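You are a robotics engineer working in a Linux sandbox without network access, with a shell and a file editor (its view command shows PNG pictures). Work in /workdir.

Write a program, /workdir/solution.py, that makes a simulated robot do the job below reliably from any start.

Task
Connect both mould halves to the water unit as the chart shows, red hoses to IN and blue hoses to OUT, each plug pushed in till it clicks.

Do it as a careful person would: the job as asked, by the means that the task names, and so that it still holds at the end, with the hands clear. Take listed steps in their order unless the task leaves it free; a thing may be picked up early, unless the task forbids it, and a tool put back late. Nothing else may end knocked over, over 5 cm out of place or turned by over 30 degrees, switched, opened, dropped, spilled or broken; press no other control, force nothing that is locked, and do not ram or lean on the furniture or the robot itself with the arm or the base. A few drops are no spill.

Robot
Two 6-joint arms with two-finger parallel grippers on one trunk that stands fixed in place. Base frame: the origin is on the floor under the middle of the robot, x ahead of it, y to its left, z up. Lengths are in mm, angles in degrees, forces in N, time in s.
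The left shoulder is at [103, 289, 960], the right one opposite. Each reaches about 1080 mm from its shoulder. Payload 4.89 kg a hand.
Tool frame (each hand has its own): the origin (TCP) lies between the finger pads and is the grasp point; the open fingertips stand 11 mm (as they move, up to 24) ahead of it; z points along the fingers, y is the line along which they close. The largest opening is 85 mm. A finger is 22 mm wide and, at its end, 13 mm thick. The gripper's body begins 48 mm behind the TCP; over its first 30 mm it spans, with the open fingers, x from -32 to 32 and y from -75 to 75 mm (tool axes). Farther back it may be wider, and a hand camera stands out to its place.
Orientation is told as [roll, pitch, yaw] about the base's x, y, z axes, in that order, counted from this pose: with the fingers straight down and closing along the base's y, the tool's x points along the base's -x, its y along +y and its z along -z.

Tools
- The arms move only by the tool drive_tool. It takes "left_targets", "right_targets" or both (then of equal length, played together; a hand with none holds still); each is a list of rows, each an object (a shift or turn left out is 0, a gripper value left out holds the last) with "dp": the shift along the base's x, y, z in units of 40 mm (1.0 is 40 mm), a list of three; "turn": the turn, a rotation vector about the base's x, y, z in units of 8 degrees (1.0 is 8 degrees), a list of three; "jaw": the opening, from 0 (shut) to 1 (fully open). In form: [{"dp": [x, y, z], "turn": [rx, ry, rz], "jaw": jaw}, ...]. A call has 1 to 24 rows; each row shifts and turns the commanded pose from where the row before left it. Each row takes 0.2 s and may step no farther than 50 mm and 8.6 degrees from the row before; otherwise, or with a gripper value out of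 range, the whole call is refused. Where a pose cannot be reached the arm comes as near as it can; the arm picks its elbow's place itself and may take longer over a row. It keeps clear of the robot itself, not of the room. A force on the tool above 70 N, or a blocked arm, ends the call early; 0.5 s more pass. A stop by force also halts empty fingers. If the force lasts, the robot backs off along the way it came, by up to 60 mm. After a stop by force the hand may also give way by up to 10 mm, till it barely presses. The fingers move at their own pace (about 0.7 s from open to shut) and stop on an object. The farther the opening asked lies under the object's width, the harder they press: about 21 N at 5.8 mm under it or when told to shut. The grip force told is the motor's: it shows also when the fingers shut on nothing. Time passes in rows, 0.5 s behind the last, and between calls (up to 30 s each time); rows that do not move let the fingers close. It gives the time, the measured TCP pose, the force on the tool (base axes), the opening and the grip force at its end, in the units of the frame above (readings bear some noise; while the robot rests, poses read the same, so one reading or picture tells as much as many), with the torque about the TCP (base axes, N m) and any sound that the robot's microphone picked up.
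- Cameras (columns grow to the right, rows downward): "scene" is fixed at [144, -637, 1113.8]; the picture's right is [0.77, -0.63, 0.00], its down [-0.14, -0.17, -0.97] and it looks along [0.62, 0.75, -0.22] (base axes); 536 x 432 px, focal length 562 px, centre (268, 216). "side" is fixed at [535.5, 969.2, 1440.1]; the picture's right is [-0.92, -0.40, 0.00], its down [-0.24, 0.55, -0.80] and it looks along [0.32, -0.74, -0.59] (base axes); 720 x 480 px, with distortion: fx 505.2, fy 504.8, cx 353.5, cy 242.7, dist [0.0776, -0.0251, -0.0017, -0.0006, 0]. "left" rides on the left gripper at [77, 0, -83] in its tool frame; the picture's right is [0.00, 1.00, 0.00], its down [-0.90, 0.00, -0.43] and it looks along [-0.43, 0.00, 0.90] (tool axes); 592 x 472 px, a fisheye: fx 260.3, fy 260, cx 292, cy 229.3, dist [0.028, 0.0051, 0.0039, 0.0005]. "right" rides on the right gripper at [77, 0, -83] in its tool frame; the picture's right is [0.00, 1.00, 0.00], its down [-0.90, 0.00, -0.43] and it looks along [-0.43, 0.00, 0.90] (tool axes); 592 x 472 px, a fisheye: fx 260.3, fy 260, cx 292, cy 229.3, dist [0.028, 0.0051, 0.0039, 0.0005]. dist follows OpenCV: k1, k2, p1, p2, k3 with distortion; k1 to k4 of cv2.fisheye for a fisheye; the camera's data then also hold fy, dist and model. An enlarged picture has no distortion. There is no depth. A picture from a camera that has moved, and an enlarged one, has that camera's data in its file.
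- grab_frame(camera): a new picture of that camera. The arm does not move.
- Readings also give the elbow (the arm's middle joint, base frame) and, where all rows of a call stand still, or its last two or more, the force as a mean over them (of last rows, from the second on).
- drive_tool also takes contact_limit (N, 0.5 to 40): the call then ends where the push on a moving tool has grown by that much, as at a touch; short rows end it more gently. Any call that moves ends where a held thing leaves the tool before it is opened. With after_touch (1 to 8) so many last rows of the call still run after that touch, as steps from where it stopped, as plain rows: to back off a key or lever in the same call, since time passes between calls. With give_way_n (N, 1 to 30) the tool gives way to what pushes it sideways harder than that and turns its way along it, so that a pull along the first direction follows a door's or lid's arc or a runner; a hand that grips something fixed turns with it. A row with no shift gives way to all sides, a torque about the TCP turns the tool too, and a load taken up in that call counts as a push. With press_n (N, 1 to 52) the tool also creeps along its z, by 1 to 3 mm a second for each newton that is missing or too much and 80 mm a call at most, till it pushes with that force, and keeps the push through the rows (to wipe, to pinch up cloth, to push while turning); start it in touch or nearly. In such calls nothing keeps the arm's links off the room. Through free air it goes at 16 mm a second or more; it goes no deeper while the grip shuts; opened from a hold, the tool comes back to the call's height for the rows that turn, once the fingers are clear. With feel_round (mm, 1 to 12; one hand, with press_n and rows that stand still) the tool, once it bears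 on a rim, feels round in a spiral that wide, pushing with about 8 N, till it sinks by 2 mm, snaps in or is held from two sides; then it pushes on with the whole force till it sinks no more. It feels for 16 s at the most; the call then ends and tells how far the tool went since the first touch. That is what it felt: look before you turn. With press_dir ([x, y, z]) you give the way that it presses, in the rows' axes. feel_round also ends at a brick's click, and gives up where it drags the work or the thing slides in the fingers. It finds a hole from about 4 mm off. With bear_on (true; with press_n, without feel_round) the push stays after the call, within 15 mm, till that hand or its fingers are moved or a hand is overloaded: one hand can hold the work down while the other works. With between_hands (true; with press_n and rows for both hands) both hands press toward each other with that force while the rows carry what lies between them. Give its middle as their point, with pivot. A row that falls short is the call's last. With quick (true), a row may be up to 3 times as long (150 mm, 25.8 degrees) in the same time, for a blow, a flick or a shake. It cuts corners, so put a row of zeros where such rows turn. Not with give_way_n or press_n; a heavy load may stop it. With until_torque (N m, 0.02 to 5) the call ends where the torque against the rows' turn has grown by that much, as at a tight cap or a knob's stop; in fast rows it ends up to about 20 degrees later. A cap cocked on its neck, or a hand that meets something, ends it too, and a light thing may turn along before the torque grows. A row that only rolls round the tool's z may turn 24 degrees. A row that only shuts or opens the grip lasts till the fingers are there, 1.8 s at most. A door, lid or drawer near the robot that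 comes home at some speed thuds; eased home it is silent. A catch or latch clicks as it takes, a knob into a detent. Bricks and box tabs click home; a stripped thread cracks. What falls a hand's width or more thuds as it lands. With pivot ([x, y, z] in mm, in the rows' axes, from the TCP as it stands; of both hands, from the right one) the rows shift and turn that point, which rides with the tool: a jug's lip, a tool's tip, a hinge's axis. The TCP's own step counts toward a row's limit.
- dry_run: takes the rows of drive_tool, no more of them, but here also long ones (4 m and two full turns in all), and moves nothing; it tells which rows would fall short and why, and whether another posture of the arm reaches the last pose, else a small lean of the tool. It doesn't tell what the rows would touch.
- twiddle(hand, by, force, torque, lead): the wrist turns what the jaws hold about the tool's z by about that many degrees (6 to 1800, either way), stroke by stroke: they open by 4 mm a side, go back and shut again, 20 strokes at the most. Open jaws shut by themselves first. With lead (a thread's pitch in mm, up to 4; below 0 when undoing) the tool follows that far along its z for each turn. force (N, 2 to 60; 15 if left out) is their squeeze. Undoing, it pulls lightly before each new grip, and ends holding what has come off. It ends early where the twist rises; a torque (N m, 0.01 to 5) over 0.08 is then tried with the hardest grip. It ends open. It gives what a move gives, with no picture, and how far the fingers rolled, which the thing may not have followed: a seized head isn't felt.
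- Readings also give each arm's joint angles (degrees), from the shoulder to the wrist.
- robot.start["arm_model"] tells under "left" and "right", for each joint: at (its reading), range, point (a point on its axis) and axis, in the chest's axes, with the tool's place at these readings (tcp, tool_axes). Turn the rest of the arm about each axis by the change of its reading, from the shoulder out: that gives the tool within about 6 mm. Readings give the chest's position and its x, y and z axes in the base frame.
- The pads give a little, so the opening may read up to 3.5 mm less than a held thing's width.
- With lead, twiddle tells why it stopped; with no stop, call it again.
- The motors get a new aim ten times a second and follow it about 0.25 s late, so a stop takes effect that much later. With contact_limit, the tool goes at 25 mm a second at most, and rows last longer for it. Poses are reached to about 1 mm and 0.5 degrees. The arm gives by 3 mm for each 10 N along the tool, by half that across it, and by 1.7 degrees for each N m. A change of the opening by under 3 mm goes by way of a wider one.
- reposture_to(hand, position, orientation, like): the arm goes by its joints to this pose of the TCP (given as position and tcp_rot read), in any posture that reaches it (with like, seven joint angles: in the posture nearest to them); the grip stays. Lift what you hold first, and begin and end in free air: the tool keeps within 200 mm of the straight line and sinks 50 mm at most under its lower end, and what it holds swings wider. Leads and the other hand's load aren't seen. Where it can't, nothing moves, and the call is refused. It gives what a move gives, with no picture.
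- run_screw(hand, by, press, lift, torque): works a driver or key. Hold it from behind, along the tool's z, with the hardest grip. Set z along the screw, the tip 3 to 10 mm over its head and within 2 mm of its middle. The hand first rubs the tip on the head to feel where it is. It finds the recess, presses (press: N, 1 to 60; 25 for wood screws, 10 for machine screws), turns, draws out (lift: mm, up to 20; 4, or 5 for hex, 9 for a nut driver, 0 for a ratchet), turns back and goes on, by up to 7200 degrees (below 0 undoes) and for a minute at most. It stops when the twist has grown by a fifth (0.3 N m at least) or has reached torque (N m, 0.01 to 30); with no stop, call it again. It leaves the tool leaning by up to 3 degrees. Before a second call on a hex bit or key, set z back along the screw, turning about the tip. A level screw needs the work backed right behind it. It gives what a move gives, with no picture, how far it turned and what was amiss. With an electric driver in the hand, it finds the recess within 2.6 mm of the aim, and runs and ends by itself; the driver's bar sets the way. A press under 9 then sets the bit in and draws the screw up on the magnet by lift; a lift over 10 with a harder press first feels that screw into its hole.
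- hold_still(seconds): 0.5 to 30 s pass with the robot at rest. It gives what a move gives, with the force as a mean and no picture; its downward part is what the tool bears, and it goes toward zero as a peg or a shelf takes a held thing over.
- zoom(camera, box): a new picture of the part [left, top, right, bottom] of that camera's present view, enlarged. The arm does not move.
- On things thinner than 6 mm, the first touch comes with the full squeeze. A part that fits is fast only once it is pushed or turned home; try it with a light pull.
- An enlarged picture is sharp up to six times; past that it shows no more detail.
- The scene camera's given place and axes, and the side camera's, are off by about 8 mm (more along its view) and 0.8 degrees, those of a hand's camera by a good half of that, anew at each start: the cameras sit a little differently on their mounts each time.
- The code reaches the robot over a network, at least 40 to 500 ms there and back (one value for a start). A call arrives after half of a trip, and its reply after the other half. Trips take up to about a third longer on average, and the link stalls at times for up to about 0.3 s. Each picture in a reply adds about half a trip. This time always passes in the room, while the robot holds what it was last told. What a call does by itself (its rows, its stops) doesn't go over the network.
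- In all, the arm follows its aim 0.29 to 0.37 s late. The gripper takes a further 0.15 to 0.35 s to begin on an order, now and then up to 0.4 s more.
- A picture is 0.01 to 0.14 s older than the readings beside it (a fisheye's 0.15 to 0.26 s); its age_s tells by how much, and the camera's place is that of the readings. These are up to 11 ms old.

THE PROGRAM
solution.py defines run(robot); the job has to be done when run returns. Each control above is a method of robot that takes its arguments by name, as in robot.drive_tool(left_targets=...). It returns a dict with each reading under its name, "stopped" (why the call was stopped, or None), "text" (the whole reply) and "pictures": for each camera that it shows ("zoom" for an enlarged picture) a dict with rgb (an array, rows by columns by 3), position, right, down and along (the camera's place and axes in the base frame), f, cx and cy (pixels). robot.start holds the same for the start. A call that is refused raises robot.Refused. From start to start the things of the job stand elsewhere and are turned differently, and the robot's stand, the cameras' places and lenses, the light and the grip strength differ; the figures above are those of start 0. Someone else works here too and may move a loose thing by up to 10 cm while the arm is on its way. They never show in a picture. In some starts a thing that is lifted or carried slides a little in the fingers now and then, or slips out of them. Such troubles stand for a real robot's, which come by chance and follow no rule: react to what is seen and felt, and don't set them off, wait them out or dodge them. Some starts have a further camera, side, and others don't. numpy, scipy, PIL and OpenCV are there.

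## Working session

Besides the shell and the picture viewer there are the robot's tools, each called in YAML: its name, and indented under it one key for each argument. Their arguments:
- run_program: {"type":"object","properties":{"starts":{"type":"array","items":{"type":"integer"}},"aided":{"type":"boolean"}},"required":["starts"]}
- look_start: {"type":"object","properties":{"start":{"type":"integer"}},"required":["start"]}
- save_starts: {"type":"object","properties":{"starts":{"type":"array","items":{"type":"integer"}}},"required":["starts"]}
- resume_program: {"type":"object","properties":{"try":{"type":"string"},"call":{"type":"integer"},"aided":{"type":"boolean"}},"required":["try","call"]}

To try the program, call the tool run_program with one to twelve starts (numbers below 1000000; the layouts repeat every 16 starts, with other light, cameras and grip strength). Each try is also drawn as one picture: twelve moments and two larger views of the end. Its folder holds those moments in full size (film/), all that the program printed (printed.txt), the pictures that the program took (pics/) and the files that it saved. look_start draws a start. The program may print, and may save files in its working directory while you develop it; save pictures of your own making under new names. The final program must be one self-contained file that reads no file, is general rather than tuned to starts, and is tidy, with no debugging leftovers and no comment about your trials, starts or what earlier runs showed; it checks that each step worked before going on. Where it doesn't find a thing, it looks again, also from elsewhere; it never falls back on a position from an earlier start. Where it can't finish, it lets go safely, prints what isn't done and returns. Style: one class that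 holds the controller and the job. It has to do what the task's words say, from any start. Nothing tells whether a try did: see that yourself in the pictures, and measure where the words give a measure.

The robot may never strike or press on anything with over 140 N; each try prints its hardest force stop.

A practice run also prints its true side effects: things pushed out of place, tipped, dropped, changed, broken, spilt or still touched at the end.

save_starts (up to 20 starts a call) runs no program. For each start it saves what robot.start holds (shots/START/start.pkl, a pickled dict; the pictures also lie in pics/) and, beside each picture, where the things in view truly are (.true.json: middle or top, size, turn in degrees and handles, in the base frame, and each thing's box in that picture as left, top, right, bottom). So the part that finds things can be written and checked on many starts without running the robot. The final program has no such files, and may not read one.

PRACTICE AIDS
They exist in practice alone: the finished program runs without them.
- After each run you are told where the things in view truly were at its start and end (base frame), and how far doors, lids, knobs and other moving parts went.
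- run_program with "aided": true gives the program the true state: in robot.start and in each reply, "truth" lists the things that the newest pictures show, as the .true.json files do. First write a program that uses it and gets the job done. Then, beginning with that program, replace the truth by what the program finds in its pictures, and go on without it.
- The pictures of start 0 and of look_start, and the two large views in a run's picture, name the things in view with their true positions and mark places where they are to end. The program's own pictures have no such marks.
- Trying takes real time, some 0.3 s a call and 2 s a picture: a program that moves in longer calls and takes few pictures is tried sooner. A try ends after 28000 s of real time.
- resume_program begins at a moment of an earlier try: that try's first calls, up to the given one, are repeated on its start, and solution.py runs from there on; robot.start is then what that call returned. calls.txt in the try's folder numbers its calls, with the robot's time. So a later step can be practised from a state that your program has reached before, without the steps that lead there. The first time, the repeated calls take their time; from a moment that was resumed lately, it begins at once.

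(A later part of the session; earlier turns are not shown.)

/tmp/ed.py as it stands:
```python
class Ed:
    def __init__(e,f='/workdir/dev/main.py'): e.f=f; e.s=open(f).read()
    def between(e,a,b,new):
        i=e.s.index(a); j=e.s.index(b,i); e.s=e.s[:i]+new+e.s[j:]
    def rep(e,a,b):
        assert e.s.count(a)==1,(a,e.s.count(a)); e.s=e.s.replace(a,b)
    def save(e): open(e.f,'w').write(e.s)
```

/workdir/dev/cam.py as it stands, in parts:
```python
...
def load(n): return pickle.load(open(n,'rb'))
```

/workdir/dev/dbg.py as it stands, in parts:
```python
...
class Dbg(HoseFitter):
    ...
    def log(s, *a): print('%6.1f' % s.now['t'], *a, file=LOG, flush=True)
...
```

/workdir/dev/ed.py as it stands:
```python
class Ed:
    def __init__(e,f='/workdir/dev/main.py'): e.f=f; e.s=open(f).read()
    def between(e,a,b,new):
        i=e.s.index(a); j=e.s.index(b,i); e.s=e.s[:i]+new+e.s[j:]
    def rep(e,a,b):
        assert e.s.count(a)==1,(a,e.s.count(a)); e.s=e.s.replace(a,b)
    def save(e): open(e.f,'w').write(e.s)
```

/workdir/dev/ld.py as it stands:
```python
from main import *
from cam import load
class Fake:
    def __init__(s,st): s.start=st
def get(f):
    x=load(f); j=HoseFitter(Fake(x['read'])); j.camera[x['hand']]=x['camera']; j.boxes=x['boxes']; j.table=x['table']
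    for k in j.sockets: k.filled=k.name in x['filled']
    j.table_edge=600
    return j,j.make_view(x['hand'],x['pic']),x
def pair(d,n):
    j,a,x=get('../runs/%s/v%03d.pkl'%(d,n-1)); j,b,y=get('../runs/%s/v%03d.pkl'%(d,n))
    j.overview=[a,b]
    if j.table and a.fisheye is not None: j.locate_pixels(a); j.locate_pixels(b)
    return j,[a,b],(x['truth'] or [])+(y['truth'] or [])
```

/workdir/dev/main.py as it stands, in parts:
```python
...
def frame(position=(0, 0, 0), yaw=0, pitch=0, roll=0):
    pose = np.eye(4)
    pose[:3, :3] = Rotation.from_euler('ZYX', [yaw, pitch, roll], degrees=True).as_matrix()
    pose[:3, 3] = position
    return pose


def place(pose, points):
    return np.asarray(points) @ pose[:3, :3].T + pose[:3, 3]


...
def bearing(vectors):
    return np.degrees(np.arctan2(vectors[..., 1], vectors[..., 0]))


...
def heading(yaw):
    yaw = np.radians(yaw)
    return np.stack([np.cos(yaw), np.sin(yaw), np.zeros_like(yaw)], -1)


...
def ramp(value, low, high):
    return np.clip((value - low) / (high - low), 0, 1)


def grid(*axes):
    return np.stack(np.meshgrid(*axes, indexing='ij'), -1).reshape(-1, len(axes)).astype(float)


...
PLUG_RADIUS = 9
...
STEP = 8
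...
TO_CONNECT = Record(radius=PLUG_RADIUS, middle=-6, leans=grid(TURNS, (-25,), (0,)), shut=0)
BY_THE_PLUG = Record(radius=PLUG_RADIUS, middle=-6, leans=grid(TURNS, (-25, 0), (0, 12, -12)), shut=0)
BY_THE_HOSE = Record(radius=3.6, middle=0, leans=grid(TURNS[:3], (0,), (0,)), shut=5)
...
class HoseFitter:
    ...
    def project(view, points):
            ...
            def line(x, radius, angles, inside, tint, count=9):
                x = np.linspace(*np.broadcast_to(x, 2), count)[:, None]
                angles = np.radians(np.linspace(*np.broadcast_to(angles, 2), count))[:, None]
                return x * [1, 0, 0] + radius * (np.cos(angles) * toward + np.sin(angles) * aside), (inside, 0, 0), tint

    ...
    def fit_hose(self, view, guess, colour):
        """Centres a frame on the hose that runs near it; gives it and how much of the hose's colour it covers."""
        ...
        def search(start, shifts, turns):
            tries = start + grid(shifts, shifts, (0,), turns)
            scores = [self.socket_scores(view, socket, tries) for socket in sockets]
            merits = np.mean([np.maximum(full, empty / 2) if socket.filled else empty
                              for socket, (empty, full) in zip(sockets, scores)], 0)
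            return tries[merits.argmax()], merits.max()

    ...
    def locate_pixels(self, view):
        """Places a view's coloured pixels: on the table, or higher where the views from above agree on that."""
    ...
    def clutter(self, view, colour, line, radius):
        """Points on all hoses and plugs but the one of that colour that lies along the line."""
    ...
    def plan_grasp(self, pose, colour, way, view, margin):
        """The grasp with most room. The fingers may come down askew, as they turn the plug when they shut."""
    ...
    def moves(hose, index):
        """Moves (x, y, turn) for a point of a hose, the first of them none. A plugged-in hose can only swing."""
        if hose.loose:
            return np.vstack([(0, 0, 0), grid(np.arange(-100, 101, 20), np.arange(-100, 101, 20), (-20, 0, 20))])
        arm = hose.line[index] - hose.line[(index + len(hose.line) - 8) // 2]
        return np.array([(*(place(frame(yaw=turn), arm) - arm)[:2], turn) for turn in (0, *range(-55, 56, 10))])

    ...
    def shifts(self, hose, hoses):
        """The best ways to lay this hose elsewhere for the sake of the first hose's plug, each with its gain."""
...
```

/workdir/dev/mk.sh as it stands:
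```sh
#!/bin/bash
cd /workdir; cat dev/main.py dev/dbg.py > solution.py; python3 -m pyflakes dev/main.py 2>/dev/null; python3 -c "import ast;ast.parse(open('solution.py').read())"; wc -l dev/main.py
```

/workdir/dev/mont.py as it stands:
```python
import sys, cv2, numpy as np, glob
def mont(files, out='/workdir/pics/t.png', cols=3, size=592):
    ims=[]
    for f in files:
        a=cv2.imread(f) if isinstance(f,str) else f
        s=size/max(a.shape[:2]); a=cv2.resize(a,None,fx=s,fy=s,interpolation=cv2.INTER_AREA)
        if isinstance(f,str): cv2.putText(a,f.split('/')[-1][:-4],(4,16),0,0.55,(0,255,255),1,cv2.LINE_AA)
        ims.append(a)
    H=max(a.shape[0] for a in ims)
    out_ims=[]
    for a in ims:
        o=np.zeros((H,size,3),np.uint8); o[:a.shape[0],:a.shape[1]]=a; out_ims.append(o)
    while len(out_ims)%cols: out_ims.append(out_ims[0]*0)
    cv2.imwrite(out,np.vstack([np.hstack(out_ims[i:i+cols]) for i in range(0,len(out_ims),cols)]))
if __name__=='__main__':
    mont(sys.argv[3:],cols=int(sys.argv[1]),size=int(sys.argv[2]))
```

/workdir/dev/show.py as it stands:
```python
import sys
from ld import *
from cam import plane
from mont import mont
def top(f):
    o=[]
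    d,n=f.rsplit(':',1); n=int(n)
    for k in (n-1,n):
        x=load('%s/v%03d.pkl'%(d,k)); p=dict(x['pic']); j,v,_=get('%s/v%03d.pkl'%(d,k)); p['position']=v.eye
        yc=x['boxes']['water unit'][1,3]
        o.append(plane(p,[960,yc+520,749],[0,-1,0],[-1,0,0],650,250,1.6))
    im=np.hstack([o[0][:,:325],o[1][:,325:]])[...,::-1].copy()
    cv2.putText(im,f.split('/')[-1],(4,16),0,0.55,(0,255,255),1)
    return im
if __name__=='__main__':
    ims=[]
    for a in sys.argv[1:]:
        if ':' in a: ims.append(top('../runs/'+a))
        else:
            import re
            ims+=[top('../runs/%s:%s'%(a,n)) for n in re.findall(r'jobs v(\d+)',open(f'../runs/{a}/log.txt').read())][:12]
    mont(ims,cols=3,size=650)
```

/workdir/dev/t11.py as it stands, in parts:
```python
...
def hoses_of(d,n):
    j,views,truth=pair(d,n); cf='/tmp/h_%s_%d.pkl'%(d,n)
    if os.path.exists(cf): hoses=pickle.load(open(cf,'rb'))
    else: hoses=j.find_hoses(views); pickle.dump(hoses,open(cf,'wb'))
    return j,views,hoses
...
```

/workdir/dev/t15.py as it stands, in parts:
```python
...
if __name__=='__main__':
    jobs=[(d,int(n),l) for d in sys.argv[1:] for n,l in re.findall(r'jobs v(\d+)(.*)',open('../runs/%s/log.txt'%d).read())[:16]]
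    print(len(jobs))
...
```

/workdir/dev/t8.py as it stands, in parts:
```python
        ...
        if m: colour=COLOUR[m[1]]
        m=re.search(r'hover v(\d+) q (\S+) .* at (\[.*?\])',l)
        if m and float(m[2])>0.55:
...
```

View /workdir/pics/t.png

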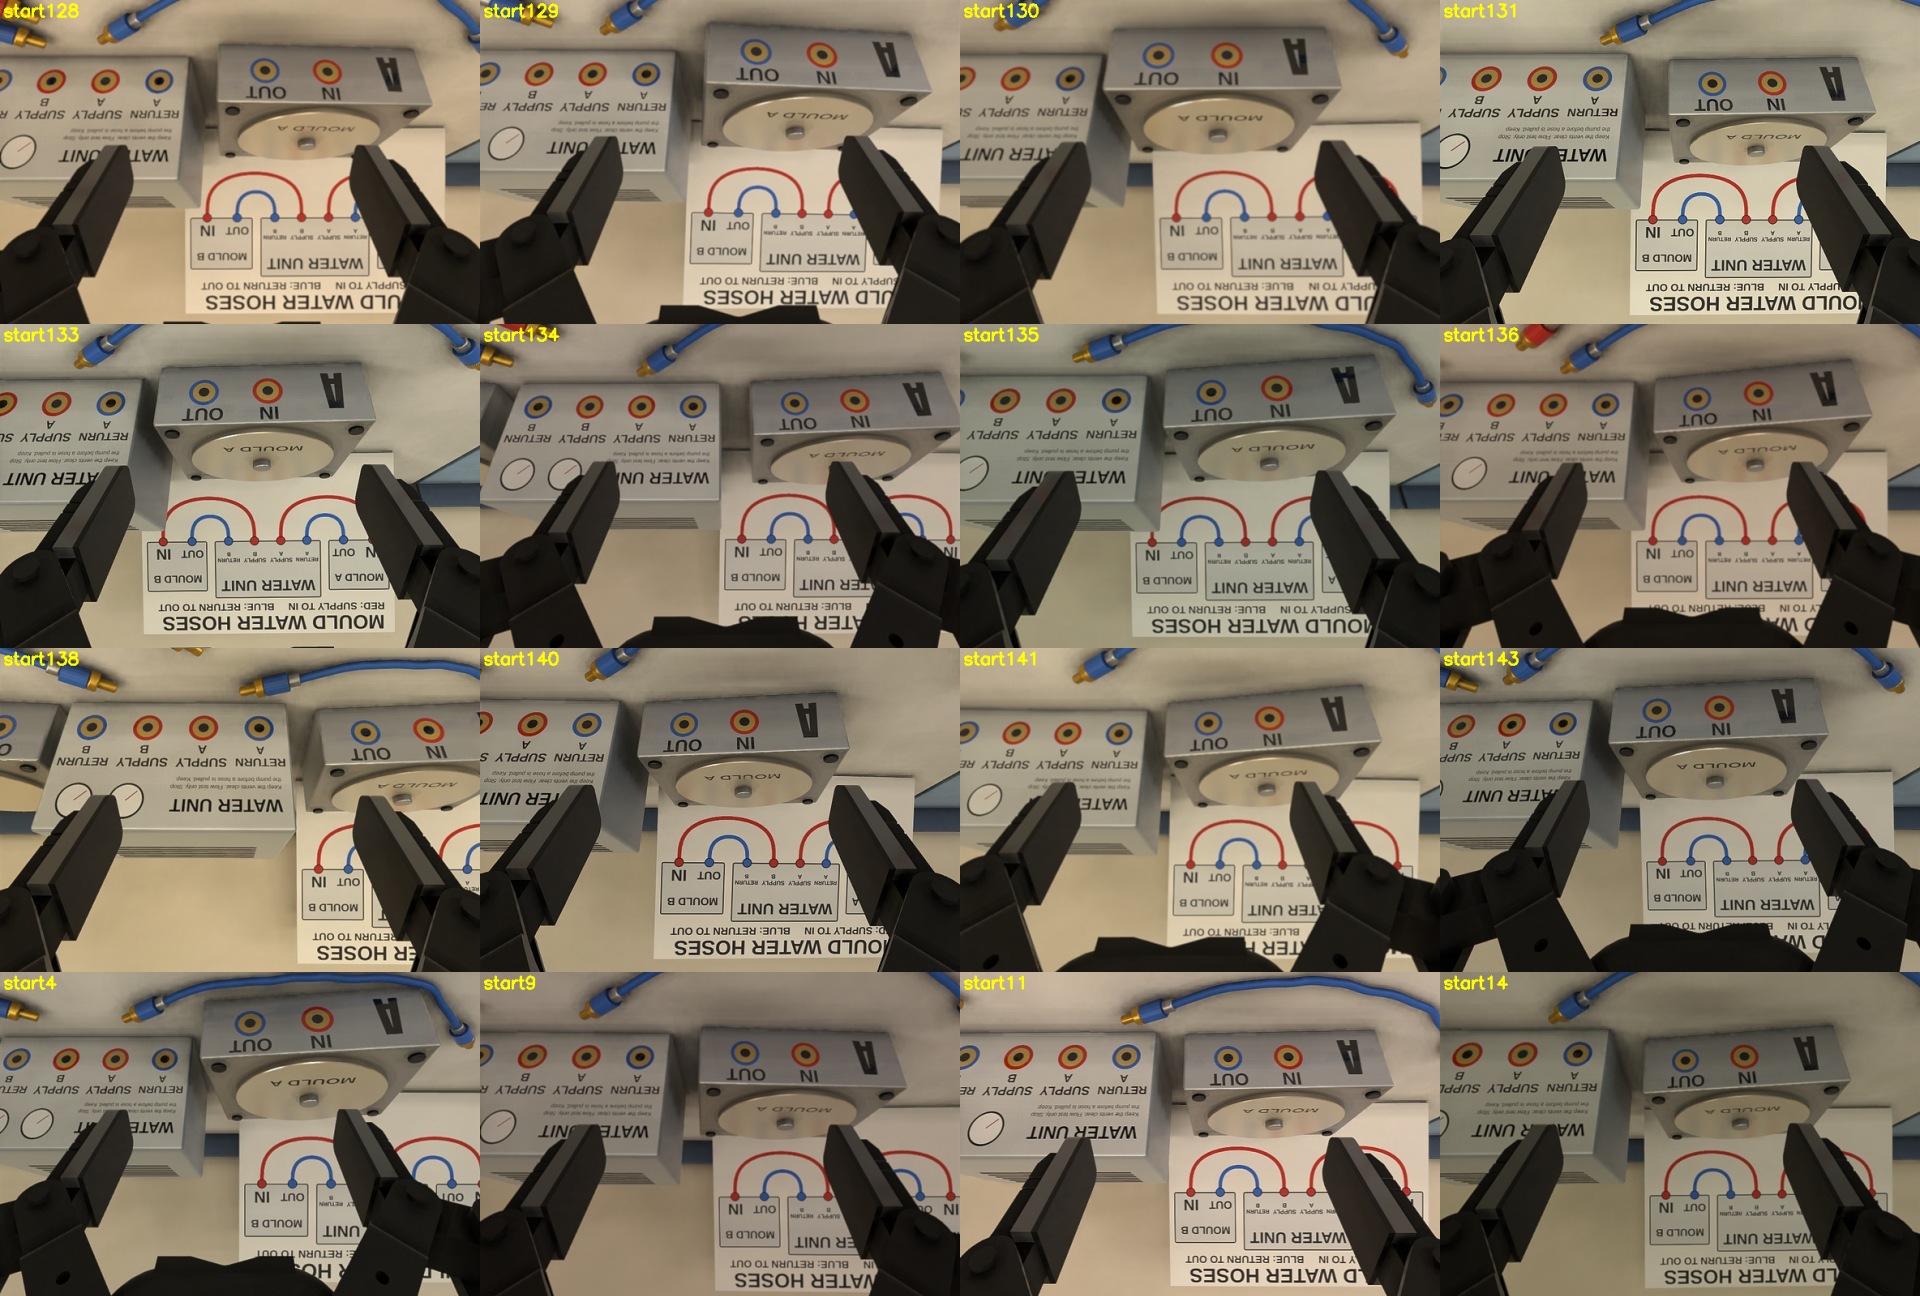

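```bash
cd /workdir/dev; grep -E "jobs|CHOSE|SHIFT|regrasp|SETBACK|hover|connect" ../runs/026_start131/log.txt | sed -n '/connect OUT B/,/connect SUPPLY B/p' | cut -c1-220; python3 show.py $(grep -o "jobs v[0-9]*" ../runs/026_start131/log.txt | sed -n 5,12p | sed 's/jobs v0*/026_start131:/')
```

```text
 190.4  connect OUT B
 229.7 jobs v023 SUPPLY A [[740, 207, -56, 88], [771, 598, 50, 99]] | SUPPLY B [[679, 93, 60, 100], [743, -295, -44, 99]]
 229.7  SHIFT [-40.0, -20.0, 0.0] 0.0
 229.7 CHOSE left red way H at [682.6, 325.0] yaw -74 lean [0.0, 0.0] open 20 room 114.4 merit 23.6 True
 242.4  regrasp v024 way H at [683.5, 325.1] yaw -83 lean [0.0, 0.0] open 17 room 113.4 merit 4.5 False
 242.4  SETBACK Setback('there is no room for the fingers')
 257.4 jobs v026 SUPPLY A [[741, 204, -60, 88], [772, 598, 50, 99]] | SUPPLY B [[680, 90, 60, 100], [745, -297, -44, 99]]
 257.4  SHIFT [-40.0, -20.0, 0.0] 0.0
 257.4 CHOSE left red way H at [683.7, 348.5] yaw -80 lean [0.0, 0.0] open 20 room 112.5 merit 25.3 True
 270.2  regrasp v031 way H at [684.0, 348.5] yaw -81 lean [0.0, 0.0] open 20 room 112.3 merit 4.1 False
 270.2  SETBACK Setback('there is no room for the fingers')
 285.2 jobs v033 SUPPLY A [[741, 205, -58, 90], [771, 598, 46, 99]] | SUPPLY B [[680, 93, 62, 100], [745, -295, -44, 99]]
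 285.2  SHIFT [0.0, 0.0, 0.0] -20.0
 285.2 CHOSE left red way H at [681.6, 374.0] yaw -76 lean [0.0, 0.0] open 20 room 114.1 merit 25.3 True
 300.4  regrasp v038 way H at [681.8, 374.0] yaw -76 lean [0.0, 0.0] open 20 room 113.9 merit 25.3 True
 326.0 jobs v040 SUPPLY A [[736, 206, -56, 87], [775, 603, 52, 100]] | SUPPLY B [[679, 93, 60, 100], [744, -293, -42, 99]]
 326.0  SHIFT [0.0, 0.0, 0.0] -20.0
 326.0 CHOSE left red way H at [699.3, 469.1] yaw 68 lean [0.0, 0.0] open 17 room 96.2 merit 26.0 True
 339.1  regrasp v041 way H at [697.7, 469.7] yaw 72 lean [0.0, 0.0] open 17 room 96.8 merit 26.0 True
 364.4 jobs v043 SUPPLY A [[731, 209, -56, 88], [821, 558, 28, 99]] | SUPPLY B [[679, 91, 62, 99], [744, -296, -44, 99]]
 364.4  SHIFT [-40.0, -20.0, 0.0] 0.0
 364.4 CHOSE left red way H at [666.9, 345.2] yaw -82 lean [0.0, 0.0] open 20 room 129.5 merit 24.8 True
 377.6  regrasp v044 way H at [673.5, 345.0] yaw -84 lean [0.0, 0.0] open 20 room 123.1 merit 3.5 False
 377.6  SETBACK Setback('there is no room for the fingers')
 392.7 jobs v046 SUPPLY A [[732, 211, -56, 88], [821, 559, 26, 100]] | SUPPLY B [[680, 91, 62, 99], [743, -295, -40, 99]]
 392.7  SHIFT [-20.0, 0.0, 0.0] -20.0
 392.7 CHOSE left red way H at [669.5, 322.3] yaw -75 lean [0.0, 0.0] open 17 room 127.4 merit 26.0 True
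 408.1  regrasp v051 way H at [672.1, 323.0] yaw -69 lean [0.0, 0.0] open 17 room 125.8 merit 25.4 True
 433.7 jobs v053 SUPPLY A [[697, 202, -62, 100], [799, 558, 24, 100]] | SUPPLY B [[682, 92, 62, 100], [746, -295, -46, 99]]
 433.7 CHOSE left red way C at [679.1, 86.9] yaw 62 lean [-25.0, 0.0] open 28 room 122.7 merit 26.0 True
 445.2  hover v054 q 0.90 d [2.1, -0.3, -1.6, -0.9, 0.5] at [683.1, 93.9, 748.5, 61.1, 0.5] err [0.0, -0.1, -0.5, 0.1, 0.5] tilt 90
 445.2  regrasp v054 way C at [680.2, 88.7] yaw 61 lean [-25.0, 0.0] open 28 room 122.3 merit 26.0 True
 452.7  connect SUPPLY B
```

View /workdir/pics/t.png

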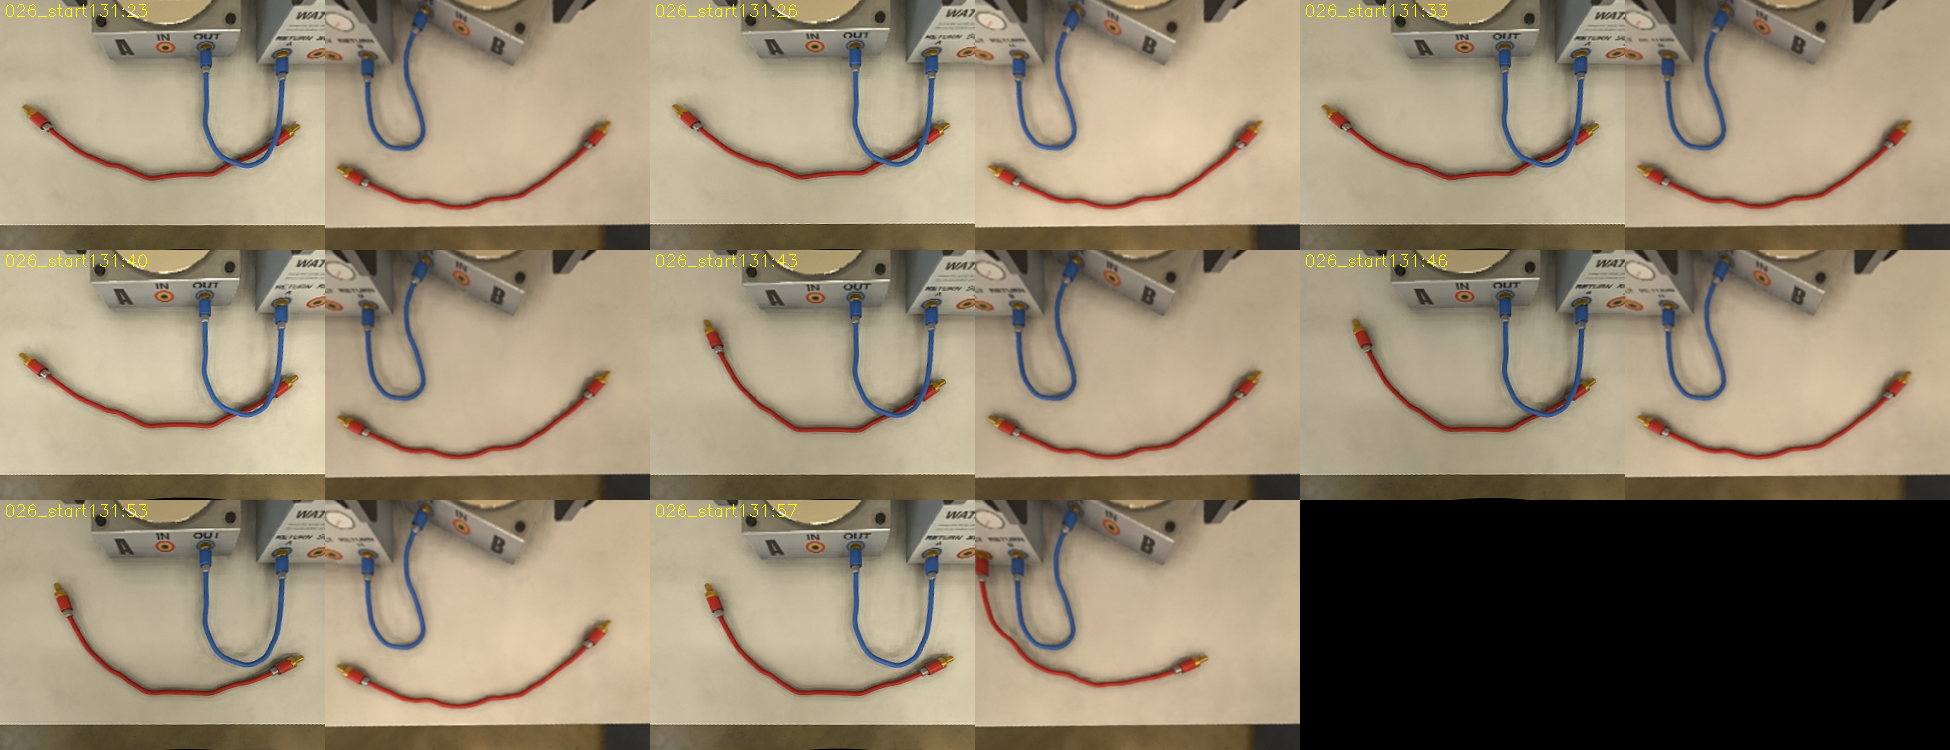

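```bash
cd /workdir/dev; cat > t18.py <<'E'
import sys,re
from ld import *
from mont import mont
ims=[]
import glob
for d in sys.argv[1:]:
  for f in sorted(glob.glob('../runs/%s/log.txt'%d)):
    L=open(f).read().splitlines(); dd=f.split('/')[2]
    for i,l in enumerate(L):
        if 'jobs v' in l: n=int(re.search(r'jobs v(\d+)',l)[1])
        if 'CHOSE' in l: ch=l
        if 'regrasp' in l and l.endswith('False'):
            z=int(re.search(r'v(\d+)',l)[1]); way={'H':BY_THE_HOSE,'P':BY_THE_PLUG,'C':TO_CONNECT}[re.search(r'way (.)',l)[1]]
            colour=re.search('red|blue',ch)[0]
            j,views,_=pair(dd,n); j2,v,_=get('../runs/%s/v%03d.pkl'%(dd,z)); j.locate_pixels(v)
            xy=eval(re.search(r'at (\[.*?\])',ch)[1]); yaw=float(re.search(r'yaw (\S+)',ch)[1])
            g=frame((*xy,j.table+5),yaw)
            if way is BY_THE_HOSE: pose,q=j.fit_hose(v,g,colour)
            else:
                a=eval(re.search(r'at (\[.*?\])',L[i-1])[1]); pose=frame(a[:3],a[3])
            G=j.plan_grasp(pose,colour,way,v,0)
            cl=j.clutter(v,colour,place(pose,grid(np.arange(-36,35,2),(0,),(0,))),way.radius)
            im=np.clip(v.rgb/np.percentile(v.rgb,99)*255,0,255).astype(np.uint8)[...,::-1].copy()
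            pl=abs((cl-G.spot[:3,3])[:,:2]@G.spot[:2,:2])-(12,G.opening/2+12)
            for p in j.project(v,cl[np.linalg.norm(pl.clip(min=0),axis=1)<4]).astype(int): im[p[1],p[0]]=(0,255,0)
            cv2.polylines(im,[j.project(v,place(G.spot,[(x,y*(G.opening/2+12),0) for x,y in ((-12,-1),(12,-1),(12,1),(-12,1))])).astype(np.int32)],True,(255,0,255),1)
            cv2.putText(im,'%s v%d %s %s'%(dd,z,re.search(r'way (.)',l)[1],G.usable),(4,20),0,0.7,(0,255,255),2); ims.append(im)
mont(ims,cols=5,size=360)
E
python3 t18.py '026_*' '025_*' '022_*' '020_*'
```

```text
(no output)
```

View /workdir/pics/t.png

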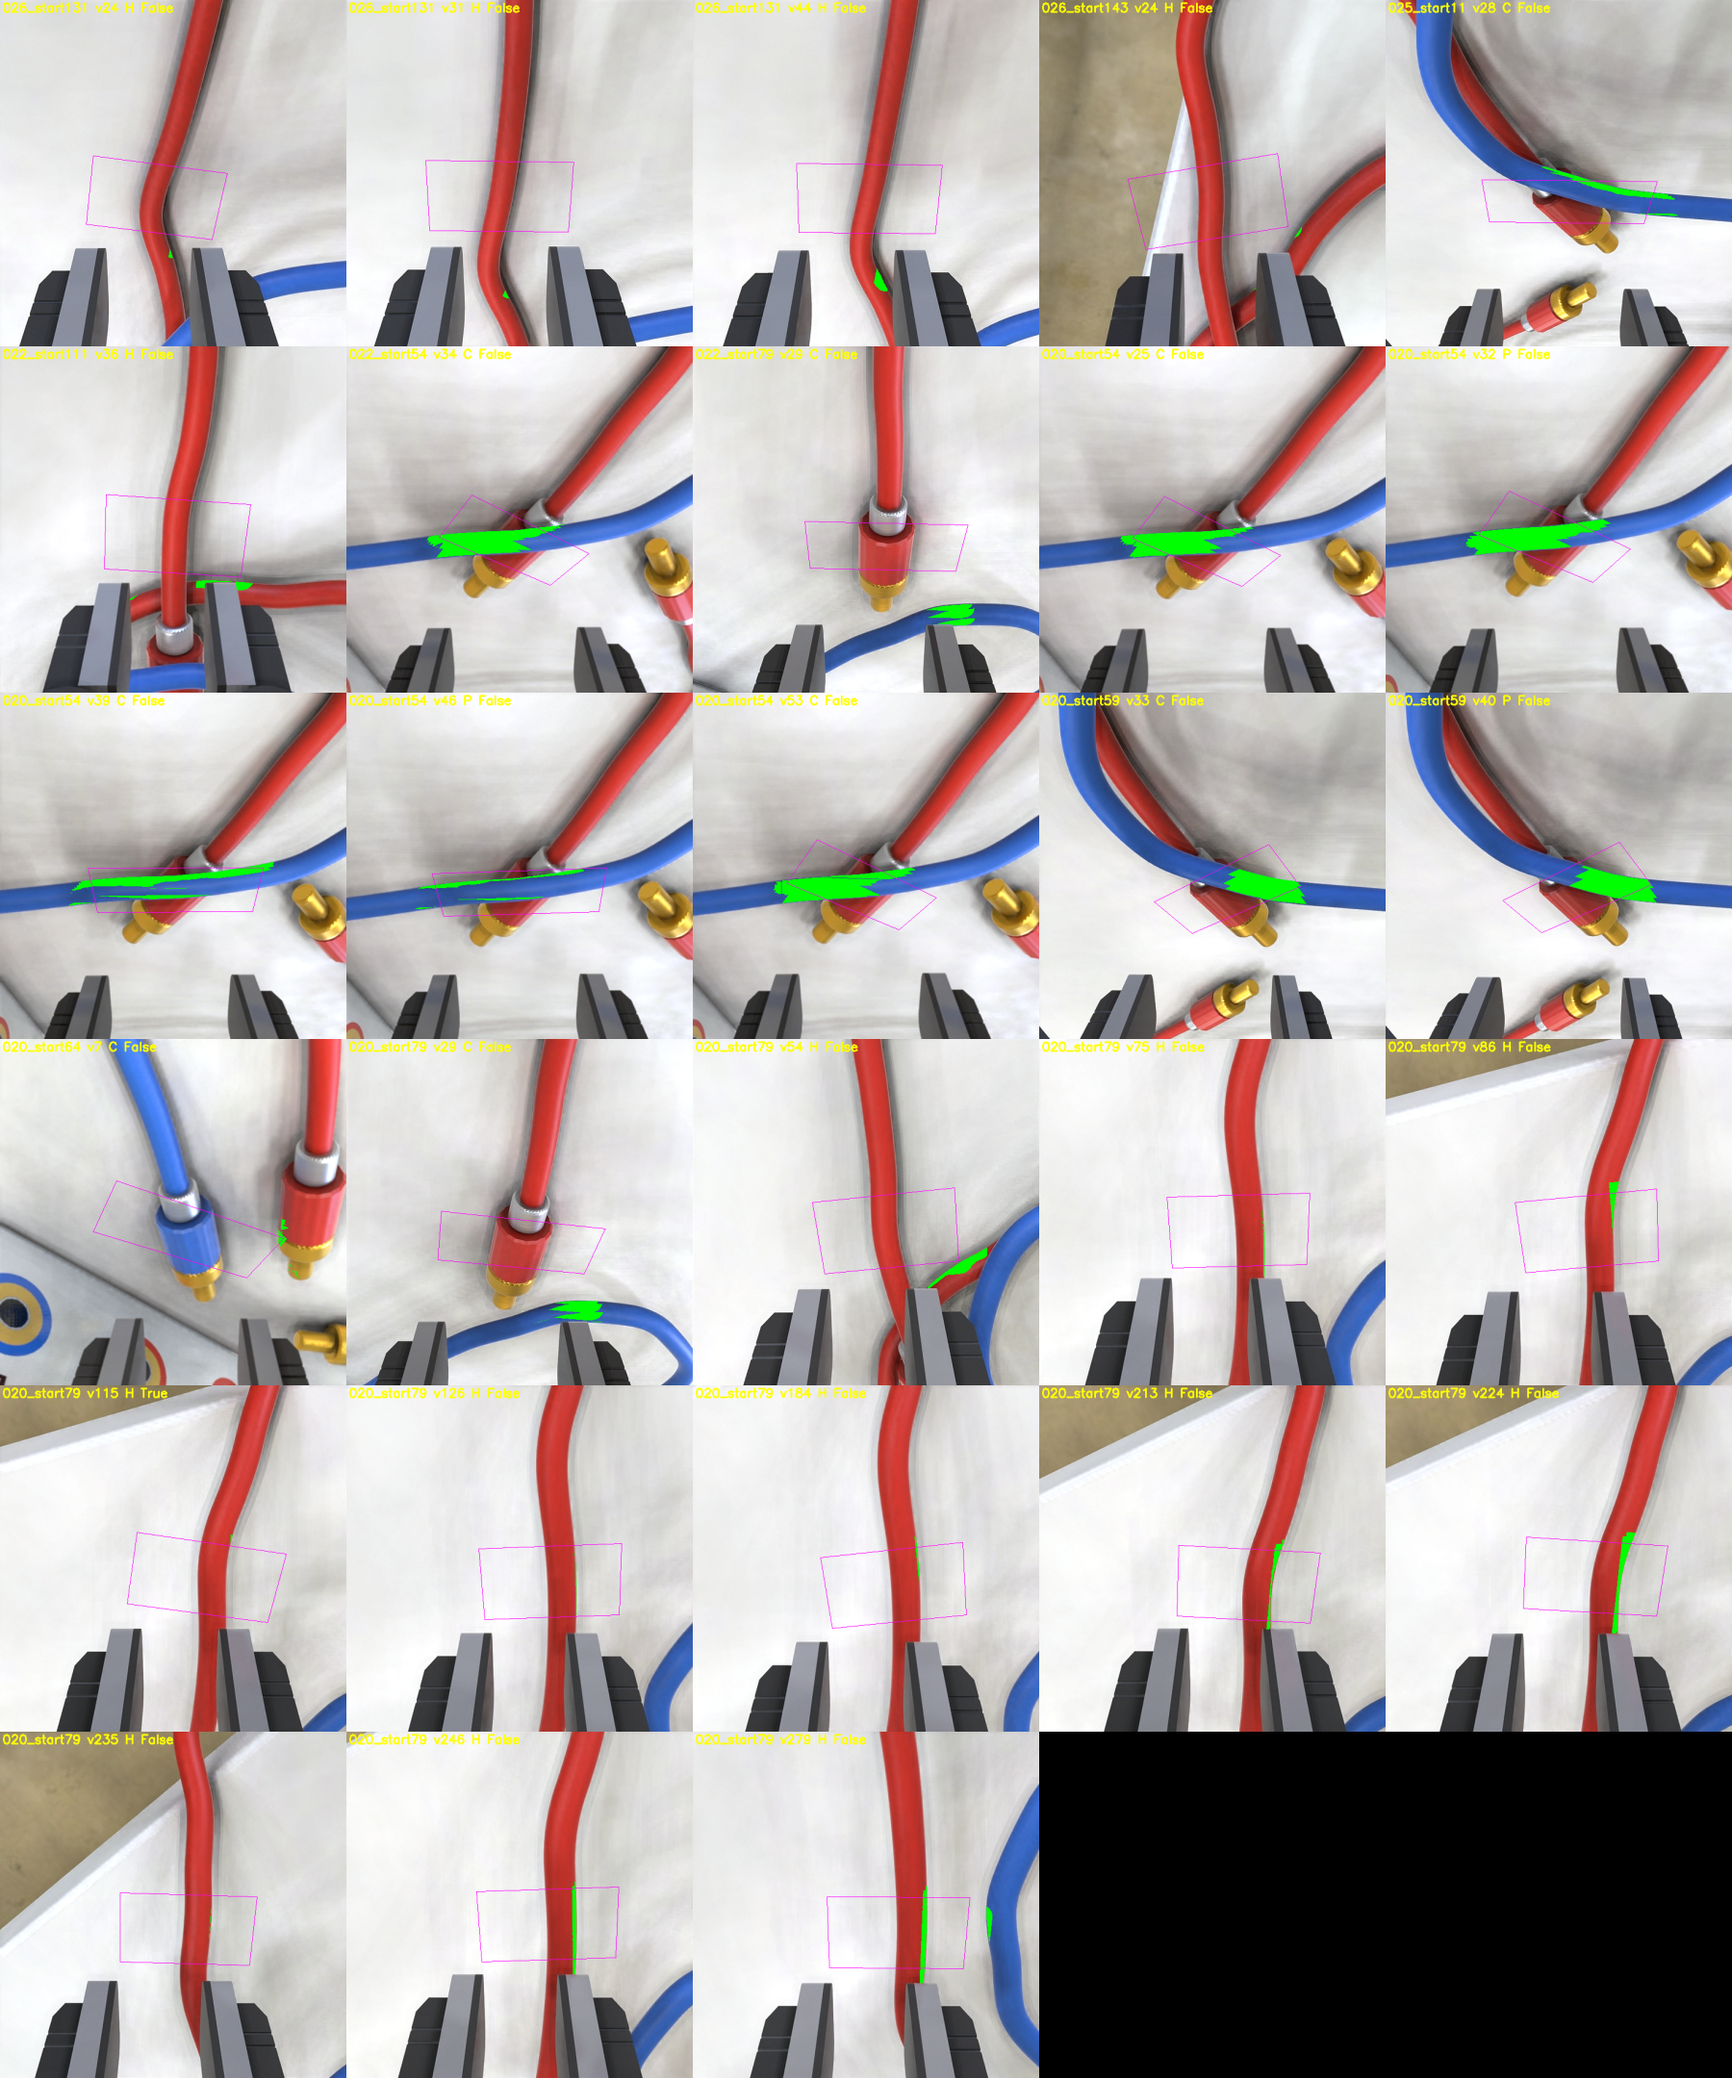

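```bash
cd /workdir/dev; python3 - <<'E'
from ed import Ed
e=Ed()
e.rep("# Ways to hold: the leans (turn, pitch, roll) that the hand may take, and the opening that it shuts to.",
      "# Ways to hold: how far the held part may bend, the hand's leans (turn, pitch, roll), and the opening it shuts to.")
e.rep("TO_CONNECT = Record(radius=PLUG_RADIUS, middle=-6, leans","TO_CONNECT = Record(radius=PLUG_RADIUS, middle=-6, bends=(0,), leans")
e.rep("BY_THE_PLUG = Record(radius=PLUG_RADIUS, middle=-6, leans","BY_THE_PLUG = Record(radius=PLUG_RADIUS, middle=-6, bends=(0,), leans")
e.rep("BY_THE_HOSE = Record(radius=3.6, middle=0, leans","BY_THE_HOSE = Record(radius=3.6, middle=0, bends=(-18, 0, 18), leans")
e.rep("""        clutter = self.clutter(view, colour, place(pose, grid(np.arange(-36, 35, 2), (0,), (0,))), way.radius)
""","""        own = grid(np.arange(-36, 35, 2), way.bends)
        clutter = self.clutter(view, colour, place(pose, own[:, :1] * heading(own[:, 1])), way.radius)
""")
e.save()
E
cat > t19.py <<'E'
import sys,re,glob,pickle
from t11 import *
out=[]
for r in ('019','020','022','025','026'):
  for f in sorted(glob.glob('../runs/%s_*/log.txt'%r)):
    d=f.split('/')[2]
    if d in('020_start79','020_start71'): continue
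    B=re.split(r'(?=\n *[\d.]+ jobs v)',open(f).read())
    for a,b in zip(B[1:],B[2:]):
        if 'SHIFT' not in a or 'SETBACK' in a: continue
        n,n2=(int(re.search(r'jobs v(\d+)',x)[1]) for x in (a,b))
        mv=re.search(r'SHIFT (\[.*?\]) (\S+)',a); move=np.array([*eval(mv[1])[:2],float(mv[2])])
        ch=re.search(r'CHOSE \w+ (\w+) way (.) at (\[.*?\])',a)
        j,views,hoses=hoses_of(d,n); xy=np.array(eval(ch[3]))
        h=min([h for h in hoses if h.colour==ch[1]],key=lambda h:np.linalg.norm(h.line[:,:2]-xy,axis=1).min())
        idx=np.linalg.norm(h.line[:,:2]-xy,axis=1).argmin()
        def T(n): return np.array([t['centre'][:2] for k in (n-1,n) for t in load('../runs/%s/v%03d.pkl'%(d,k))['truth'] if t['name']==h.colour+' hose plug'])
        out.append(dict(d=d,n=n,line=h.line,idx=idx,move=move,loose=h.loose,way=ch[2],before=T(n),after=T(n2)))
pickle.dump(out,open('/tmp/shifts.pkl','wb')); print(len(out))
E
sed -i 's/^from ld import \*/from ld import *\nfrom cam import load/' t11.py; time python3 t19.py
```

```text
66
real	1m51.036s
user	1m36.372s
sys	0m10.197s
```

```bash
cd /workdir/dev; grep -n "bends" main.py; cat > t20.py <<'E'
import pickle,numpy as np
from main import *
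S=pickle.load(open('/tmp/shifts.pkl','rb'))
def model(line,index,moves,a,b,c,e):
    holds = line[index] + moves[:, None] * (1, 1, 0)
    lengths = np.linalg.norm((line - line[index])[:, :2], axis=1)[:, None]
    far=STEP * abs(np.arange(len(line)) - index)
    carried = heading(bearing(line - line[index]) + moves[:, 2:]*ramp(far,c,e))
    trailing = heading(bearing(line - holds))
    stiff = ramp(far, a, b)[:, None]
    return holds + lengths * (stiff * carried + (1 - stiff) * trailing)
def errs(*p,show=False):
    E=[]
    for s in S:
        new=model(s['line'],s['idx'],s['move'][None],*p)[0]
        for k in ((3,len(new)-4) if s['loose'] else (3,)):
            old=s['line'][k,:2]; b=s['before'][np.linalg.norm(s['before']-old,axis=1).argmin()]
            pred=new[k,:2]+b-old
            # plugs that did not move and are not this one are ruled out
            C=[q for q in s['after'] if np.linalg.norm(s['before']-q,axis=1).min()>2 or np.linalg.norm(q-b)<=2]
            if not C: continue
            C=np.array(C); q=C[np.linalg.norm(C-(pred+b)/2,axis=1).argmin()]
            E.append(np.linalg.norm(q-pred))
            if show: print(s['d'],s['way'],s['loose'],abs(k-s['idx'])*8,s['move'].round(),'pred',(pred-b).round(),'true',(q-b).round())
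    return np.array(E)
if __name__=='__main__':
    r=[]
    for a in (300,450,600,900):
      for b in (0,50,100,150):
        for c in (200,260,320,450,1e5):
          for e in (0,50,100,150):
            E=np.minimum(errs(a,b,c,e),60); r.append((E.mean().round(1),np.median(E).round(1),a,b,c,e))
    r.sort(); print(*r[:8],sep='\n'); E=np.minimum(errs(450,100,1e5,0),60); print('now',E.mean(),np.median(E),len(E))
E
python3 t20.py
```

```text
102:TO_CONNECT = Record(radius=PLUG_RADIUS, middle=-6, bends=(0,), leans=grid(TURNS, (-25,), (0,)), shut=0)
103:BY_THE_PLUG = Record(radius=PLUG_RADIUS, middle=-6, bends=(0,), leans=grid(TURNS, (-25, 0), (0, 12, -12)), shut=0)
104:BY_THE_HOSE = Record(radius=3.6, middle=0, bends=(-18, 0, 18), leans=grid(TURNS[:3], (0,), (0,)), shut=5)
526:            bends = np.tile(turns, len(yaws))
527:            yaws = yaws[parents] + bends
529:            costs = costs[parents] + 1 - self.sample(likeness, self.project(view, points)) + (bends / 24) ** 2
708:        own = grid(np.arange(-36, 35, 2), way.bends)
(np.float64(11.5), np.float64(8.0), 300, 100, 200, 150)
(np.float64(11.8), np.float64(8.0), 300, 100, 260, 100)
(np.float64(11.8), np.float64(8.0), 300, 100, 260, 150)
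(np.float64(11.8), np.float64(8.0), 300, 100, 320, 150)
(np.float64(11.8), np.float64(8.1), 300, 100, 320, 100)
(np.float64(11.9), np.float64(7.5), 300, 100, 200, 100)
(np.float64(11.9), np.float64(8.1), 300, 150, 200, 100)
(np.float64(11.9), np.float64(8.2), 300, 100, 450, 50)
now 16.52997443717812 9.718641195748894 131
```

```bash
cd /workdir/dev; python3 - <<'E'
from ed import Ed
e=Ed()
e.rep("""        carried = heading(bearing(line - line[index]) + moves[:, 2:])
        trailing = heading(bearing(line - holds))
        stiff = ramp(STEP * abs(np.arange(len(line)) - index), 450, 100)[:, None]
        return holds + lengths * (stiff * carried + (1 - stiff) * trailing)
""","""        stiff = ramp(STEP * abs(np.arange(len(line)) - index), 300, 100)
        carried = heading(bearing(line - line[index]) + stiff * moves[:, 2:])
        trailing = heading(bearing(line - holds))
        return holds + lengths * (trailing + stiff[:, None] * (carried - trailing))
""")
e.save()
E
python3 -c "
from t20 import *
E=np.minimum(errs(300,100,300,100),60); print(E.mean(),np.median(E))"; cat t7.py | head -30; ./mk.sh; cp main.py main_027.py
```

```text
11.801200177094033 8.054069863038563
import re,sys,time,glob,os
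from ld import *
from cam import plane
from mont import mont
def draw(j,views,d,n,hoses,plan):
    yc=j.boxes['water unit'][1,3]; o=[]
    for k,v in zip((n-1,n),views):
        p=dict(load('../runs/%s/v%03d.pkl'%(d,k))['pic']); p['position']=v.eye
        o.append(plane(p,[960,yc+520,747],[0,-1,0],[-1,0,0],650,250,1.6))
    im=np.hstack([o[0][:,:325],o[1][:,325:]])[...,::-1].copy()
    px=lambda P:np.round(np.stack([(yc+520-P[...,1])/1.6,(960-P[...,0])/1.6],-1)).astype(np.int32)
    cv2.putText(im,'%s:%d %s'%(d[4:],n,hoses[0].socket.name),(4,16),0,0.55,(0,255,255),1)
    cv2.circle(im,tuple(px(hoses[0].plugs[0].pose[:3,3]).tolist()),20,(0,255,255),1)
    if plan:
        hand,g,m=plan
        for T,c in ((g.tool,(0,255,0)),(m@g.tool,(255,0,255))):
            for sgn in (1,-1):
                cv2.polylines(im,[px(place(T,[(x,sgn*(g.opening/2+y),20) for x,y in((-11,0),(11,0),(11,13),(-11,13))]))],True,c,1)
        h=min(hoses,key=lambda h:np.linalg.norm(h.line-g.spot[:3,3],axis=1).min()+100*(h.colour!=g.colour))
        i=np.linalg.norm(h.line-g.spot[:3,3],axis=1).argmin()
        mv=place(m,g.spot[:3,3])-g.spot[:3,3]; mv[2]=yaw_of(m)
        cv2.polylines(im,[px(j.dragged(h.line,i,mv[None])[0])],False,(255,0,255),1)
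    return im
if __name__=='__main__':
  ims=[]
  for d in sys.argv[1:]:
    d,_,sel=d.partition(':')
    ns=[int(n) for n in sel.split(',')] if sel else [int(n) for n in re.findall(r'jobs v(\d+)',open('../runs/%s/log.txt'%d).read())][:11]
    out=[]
    for n in ns:
1151 dev/main.py
```

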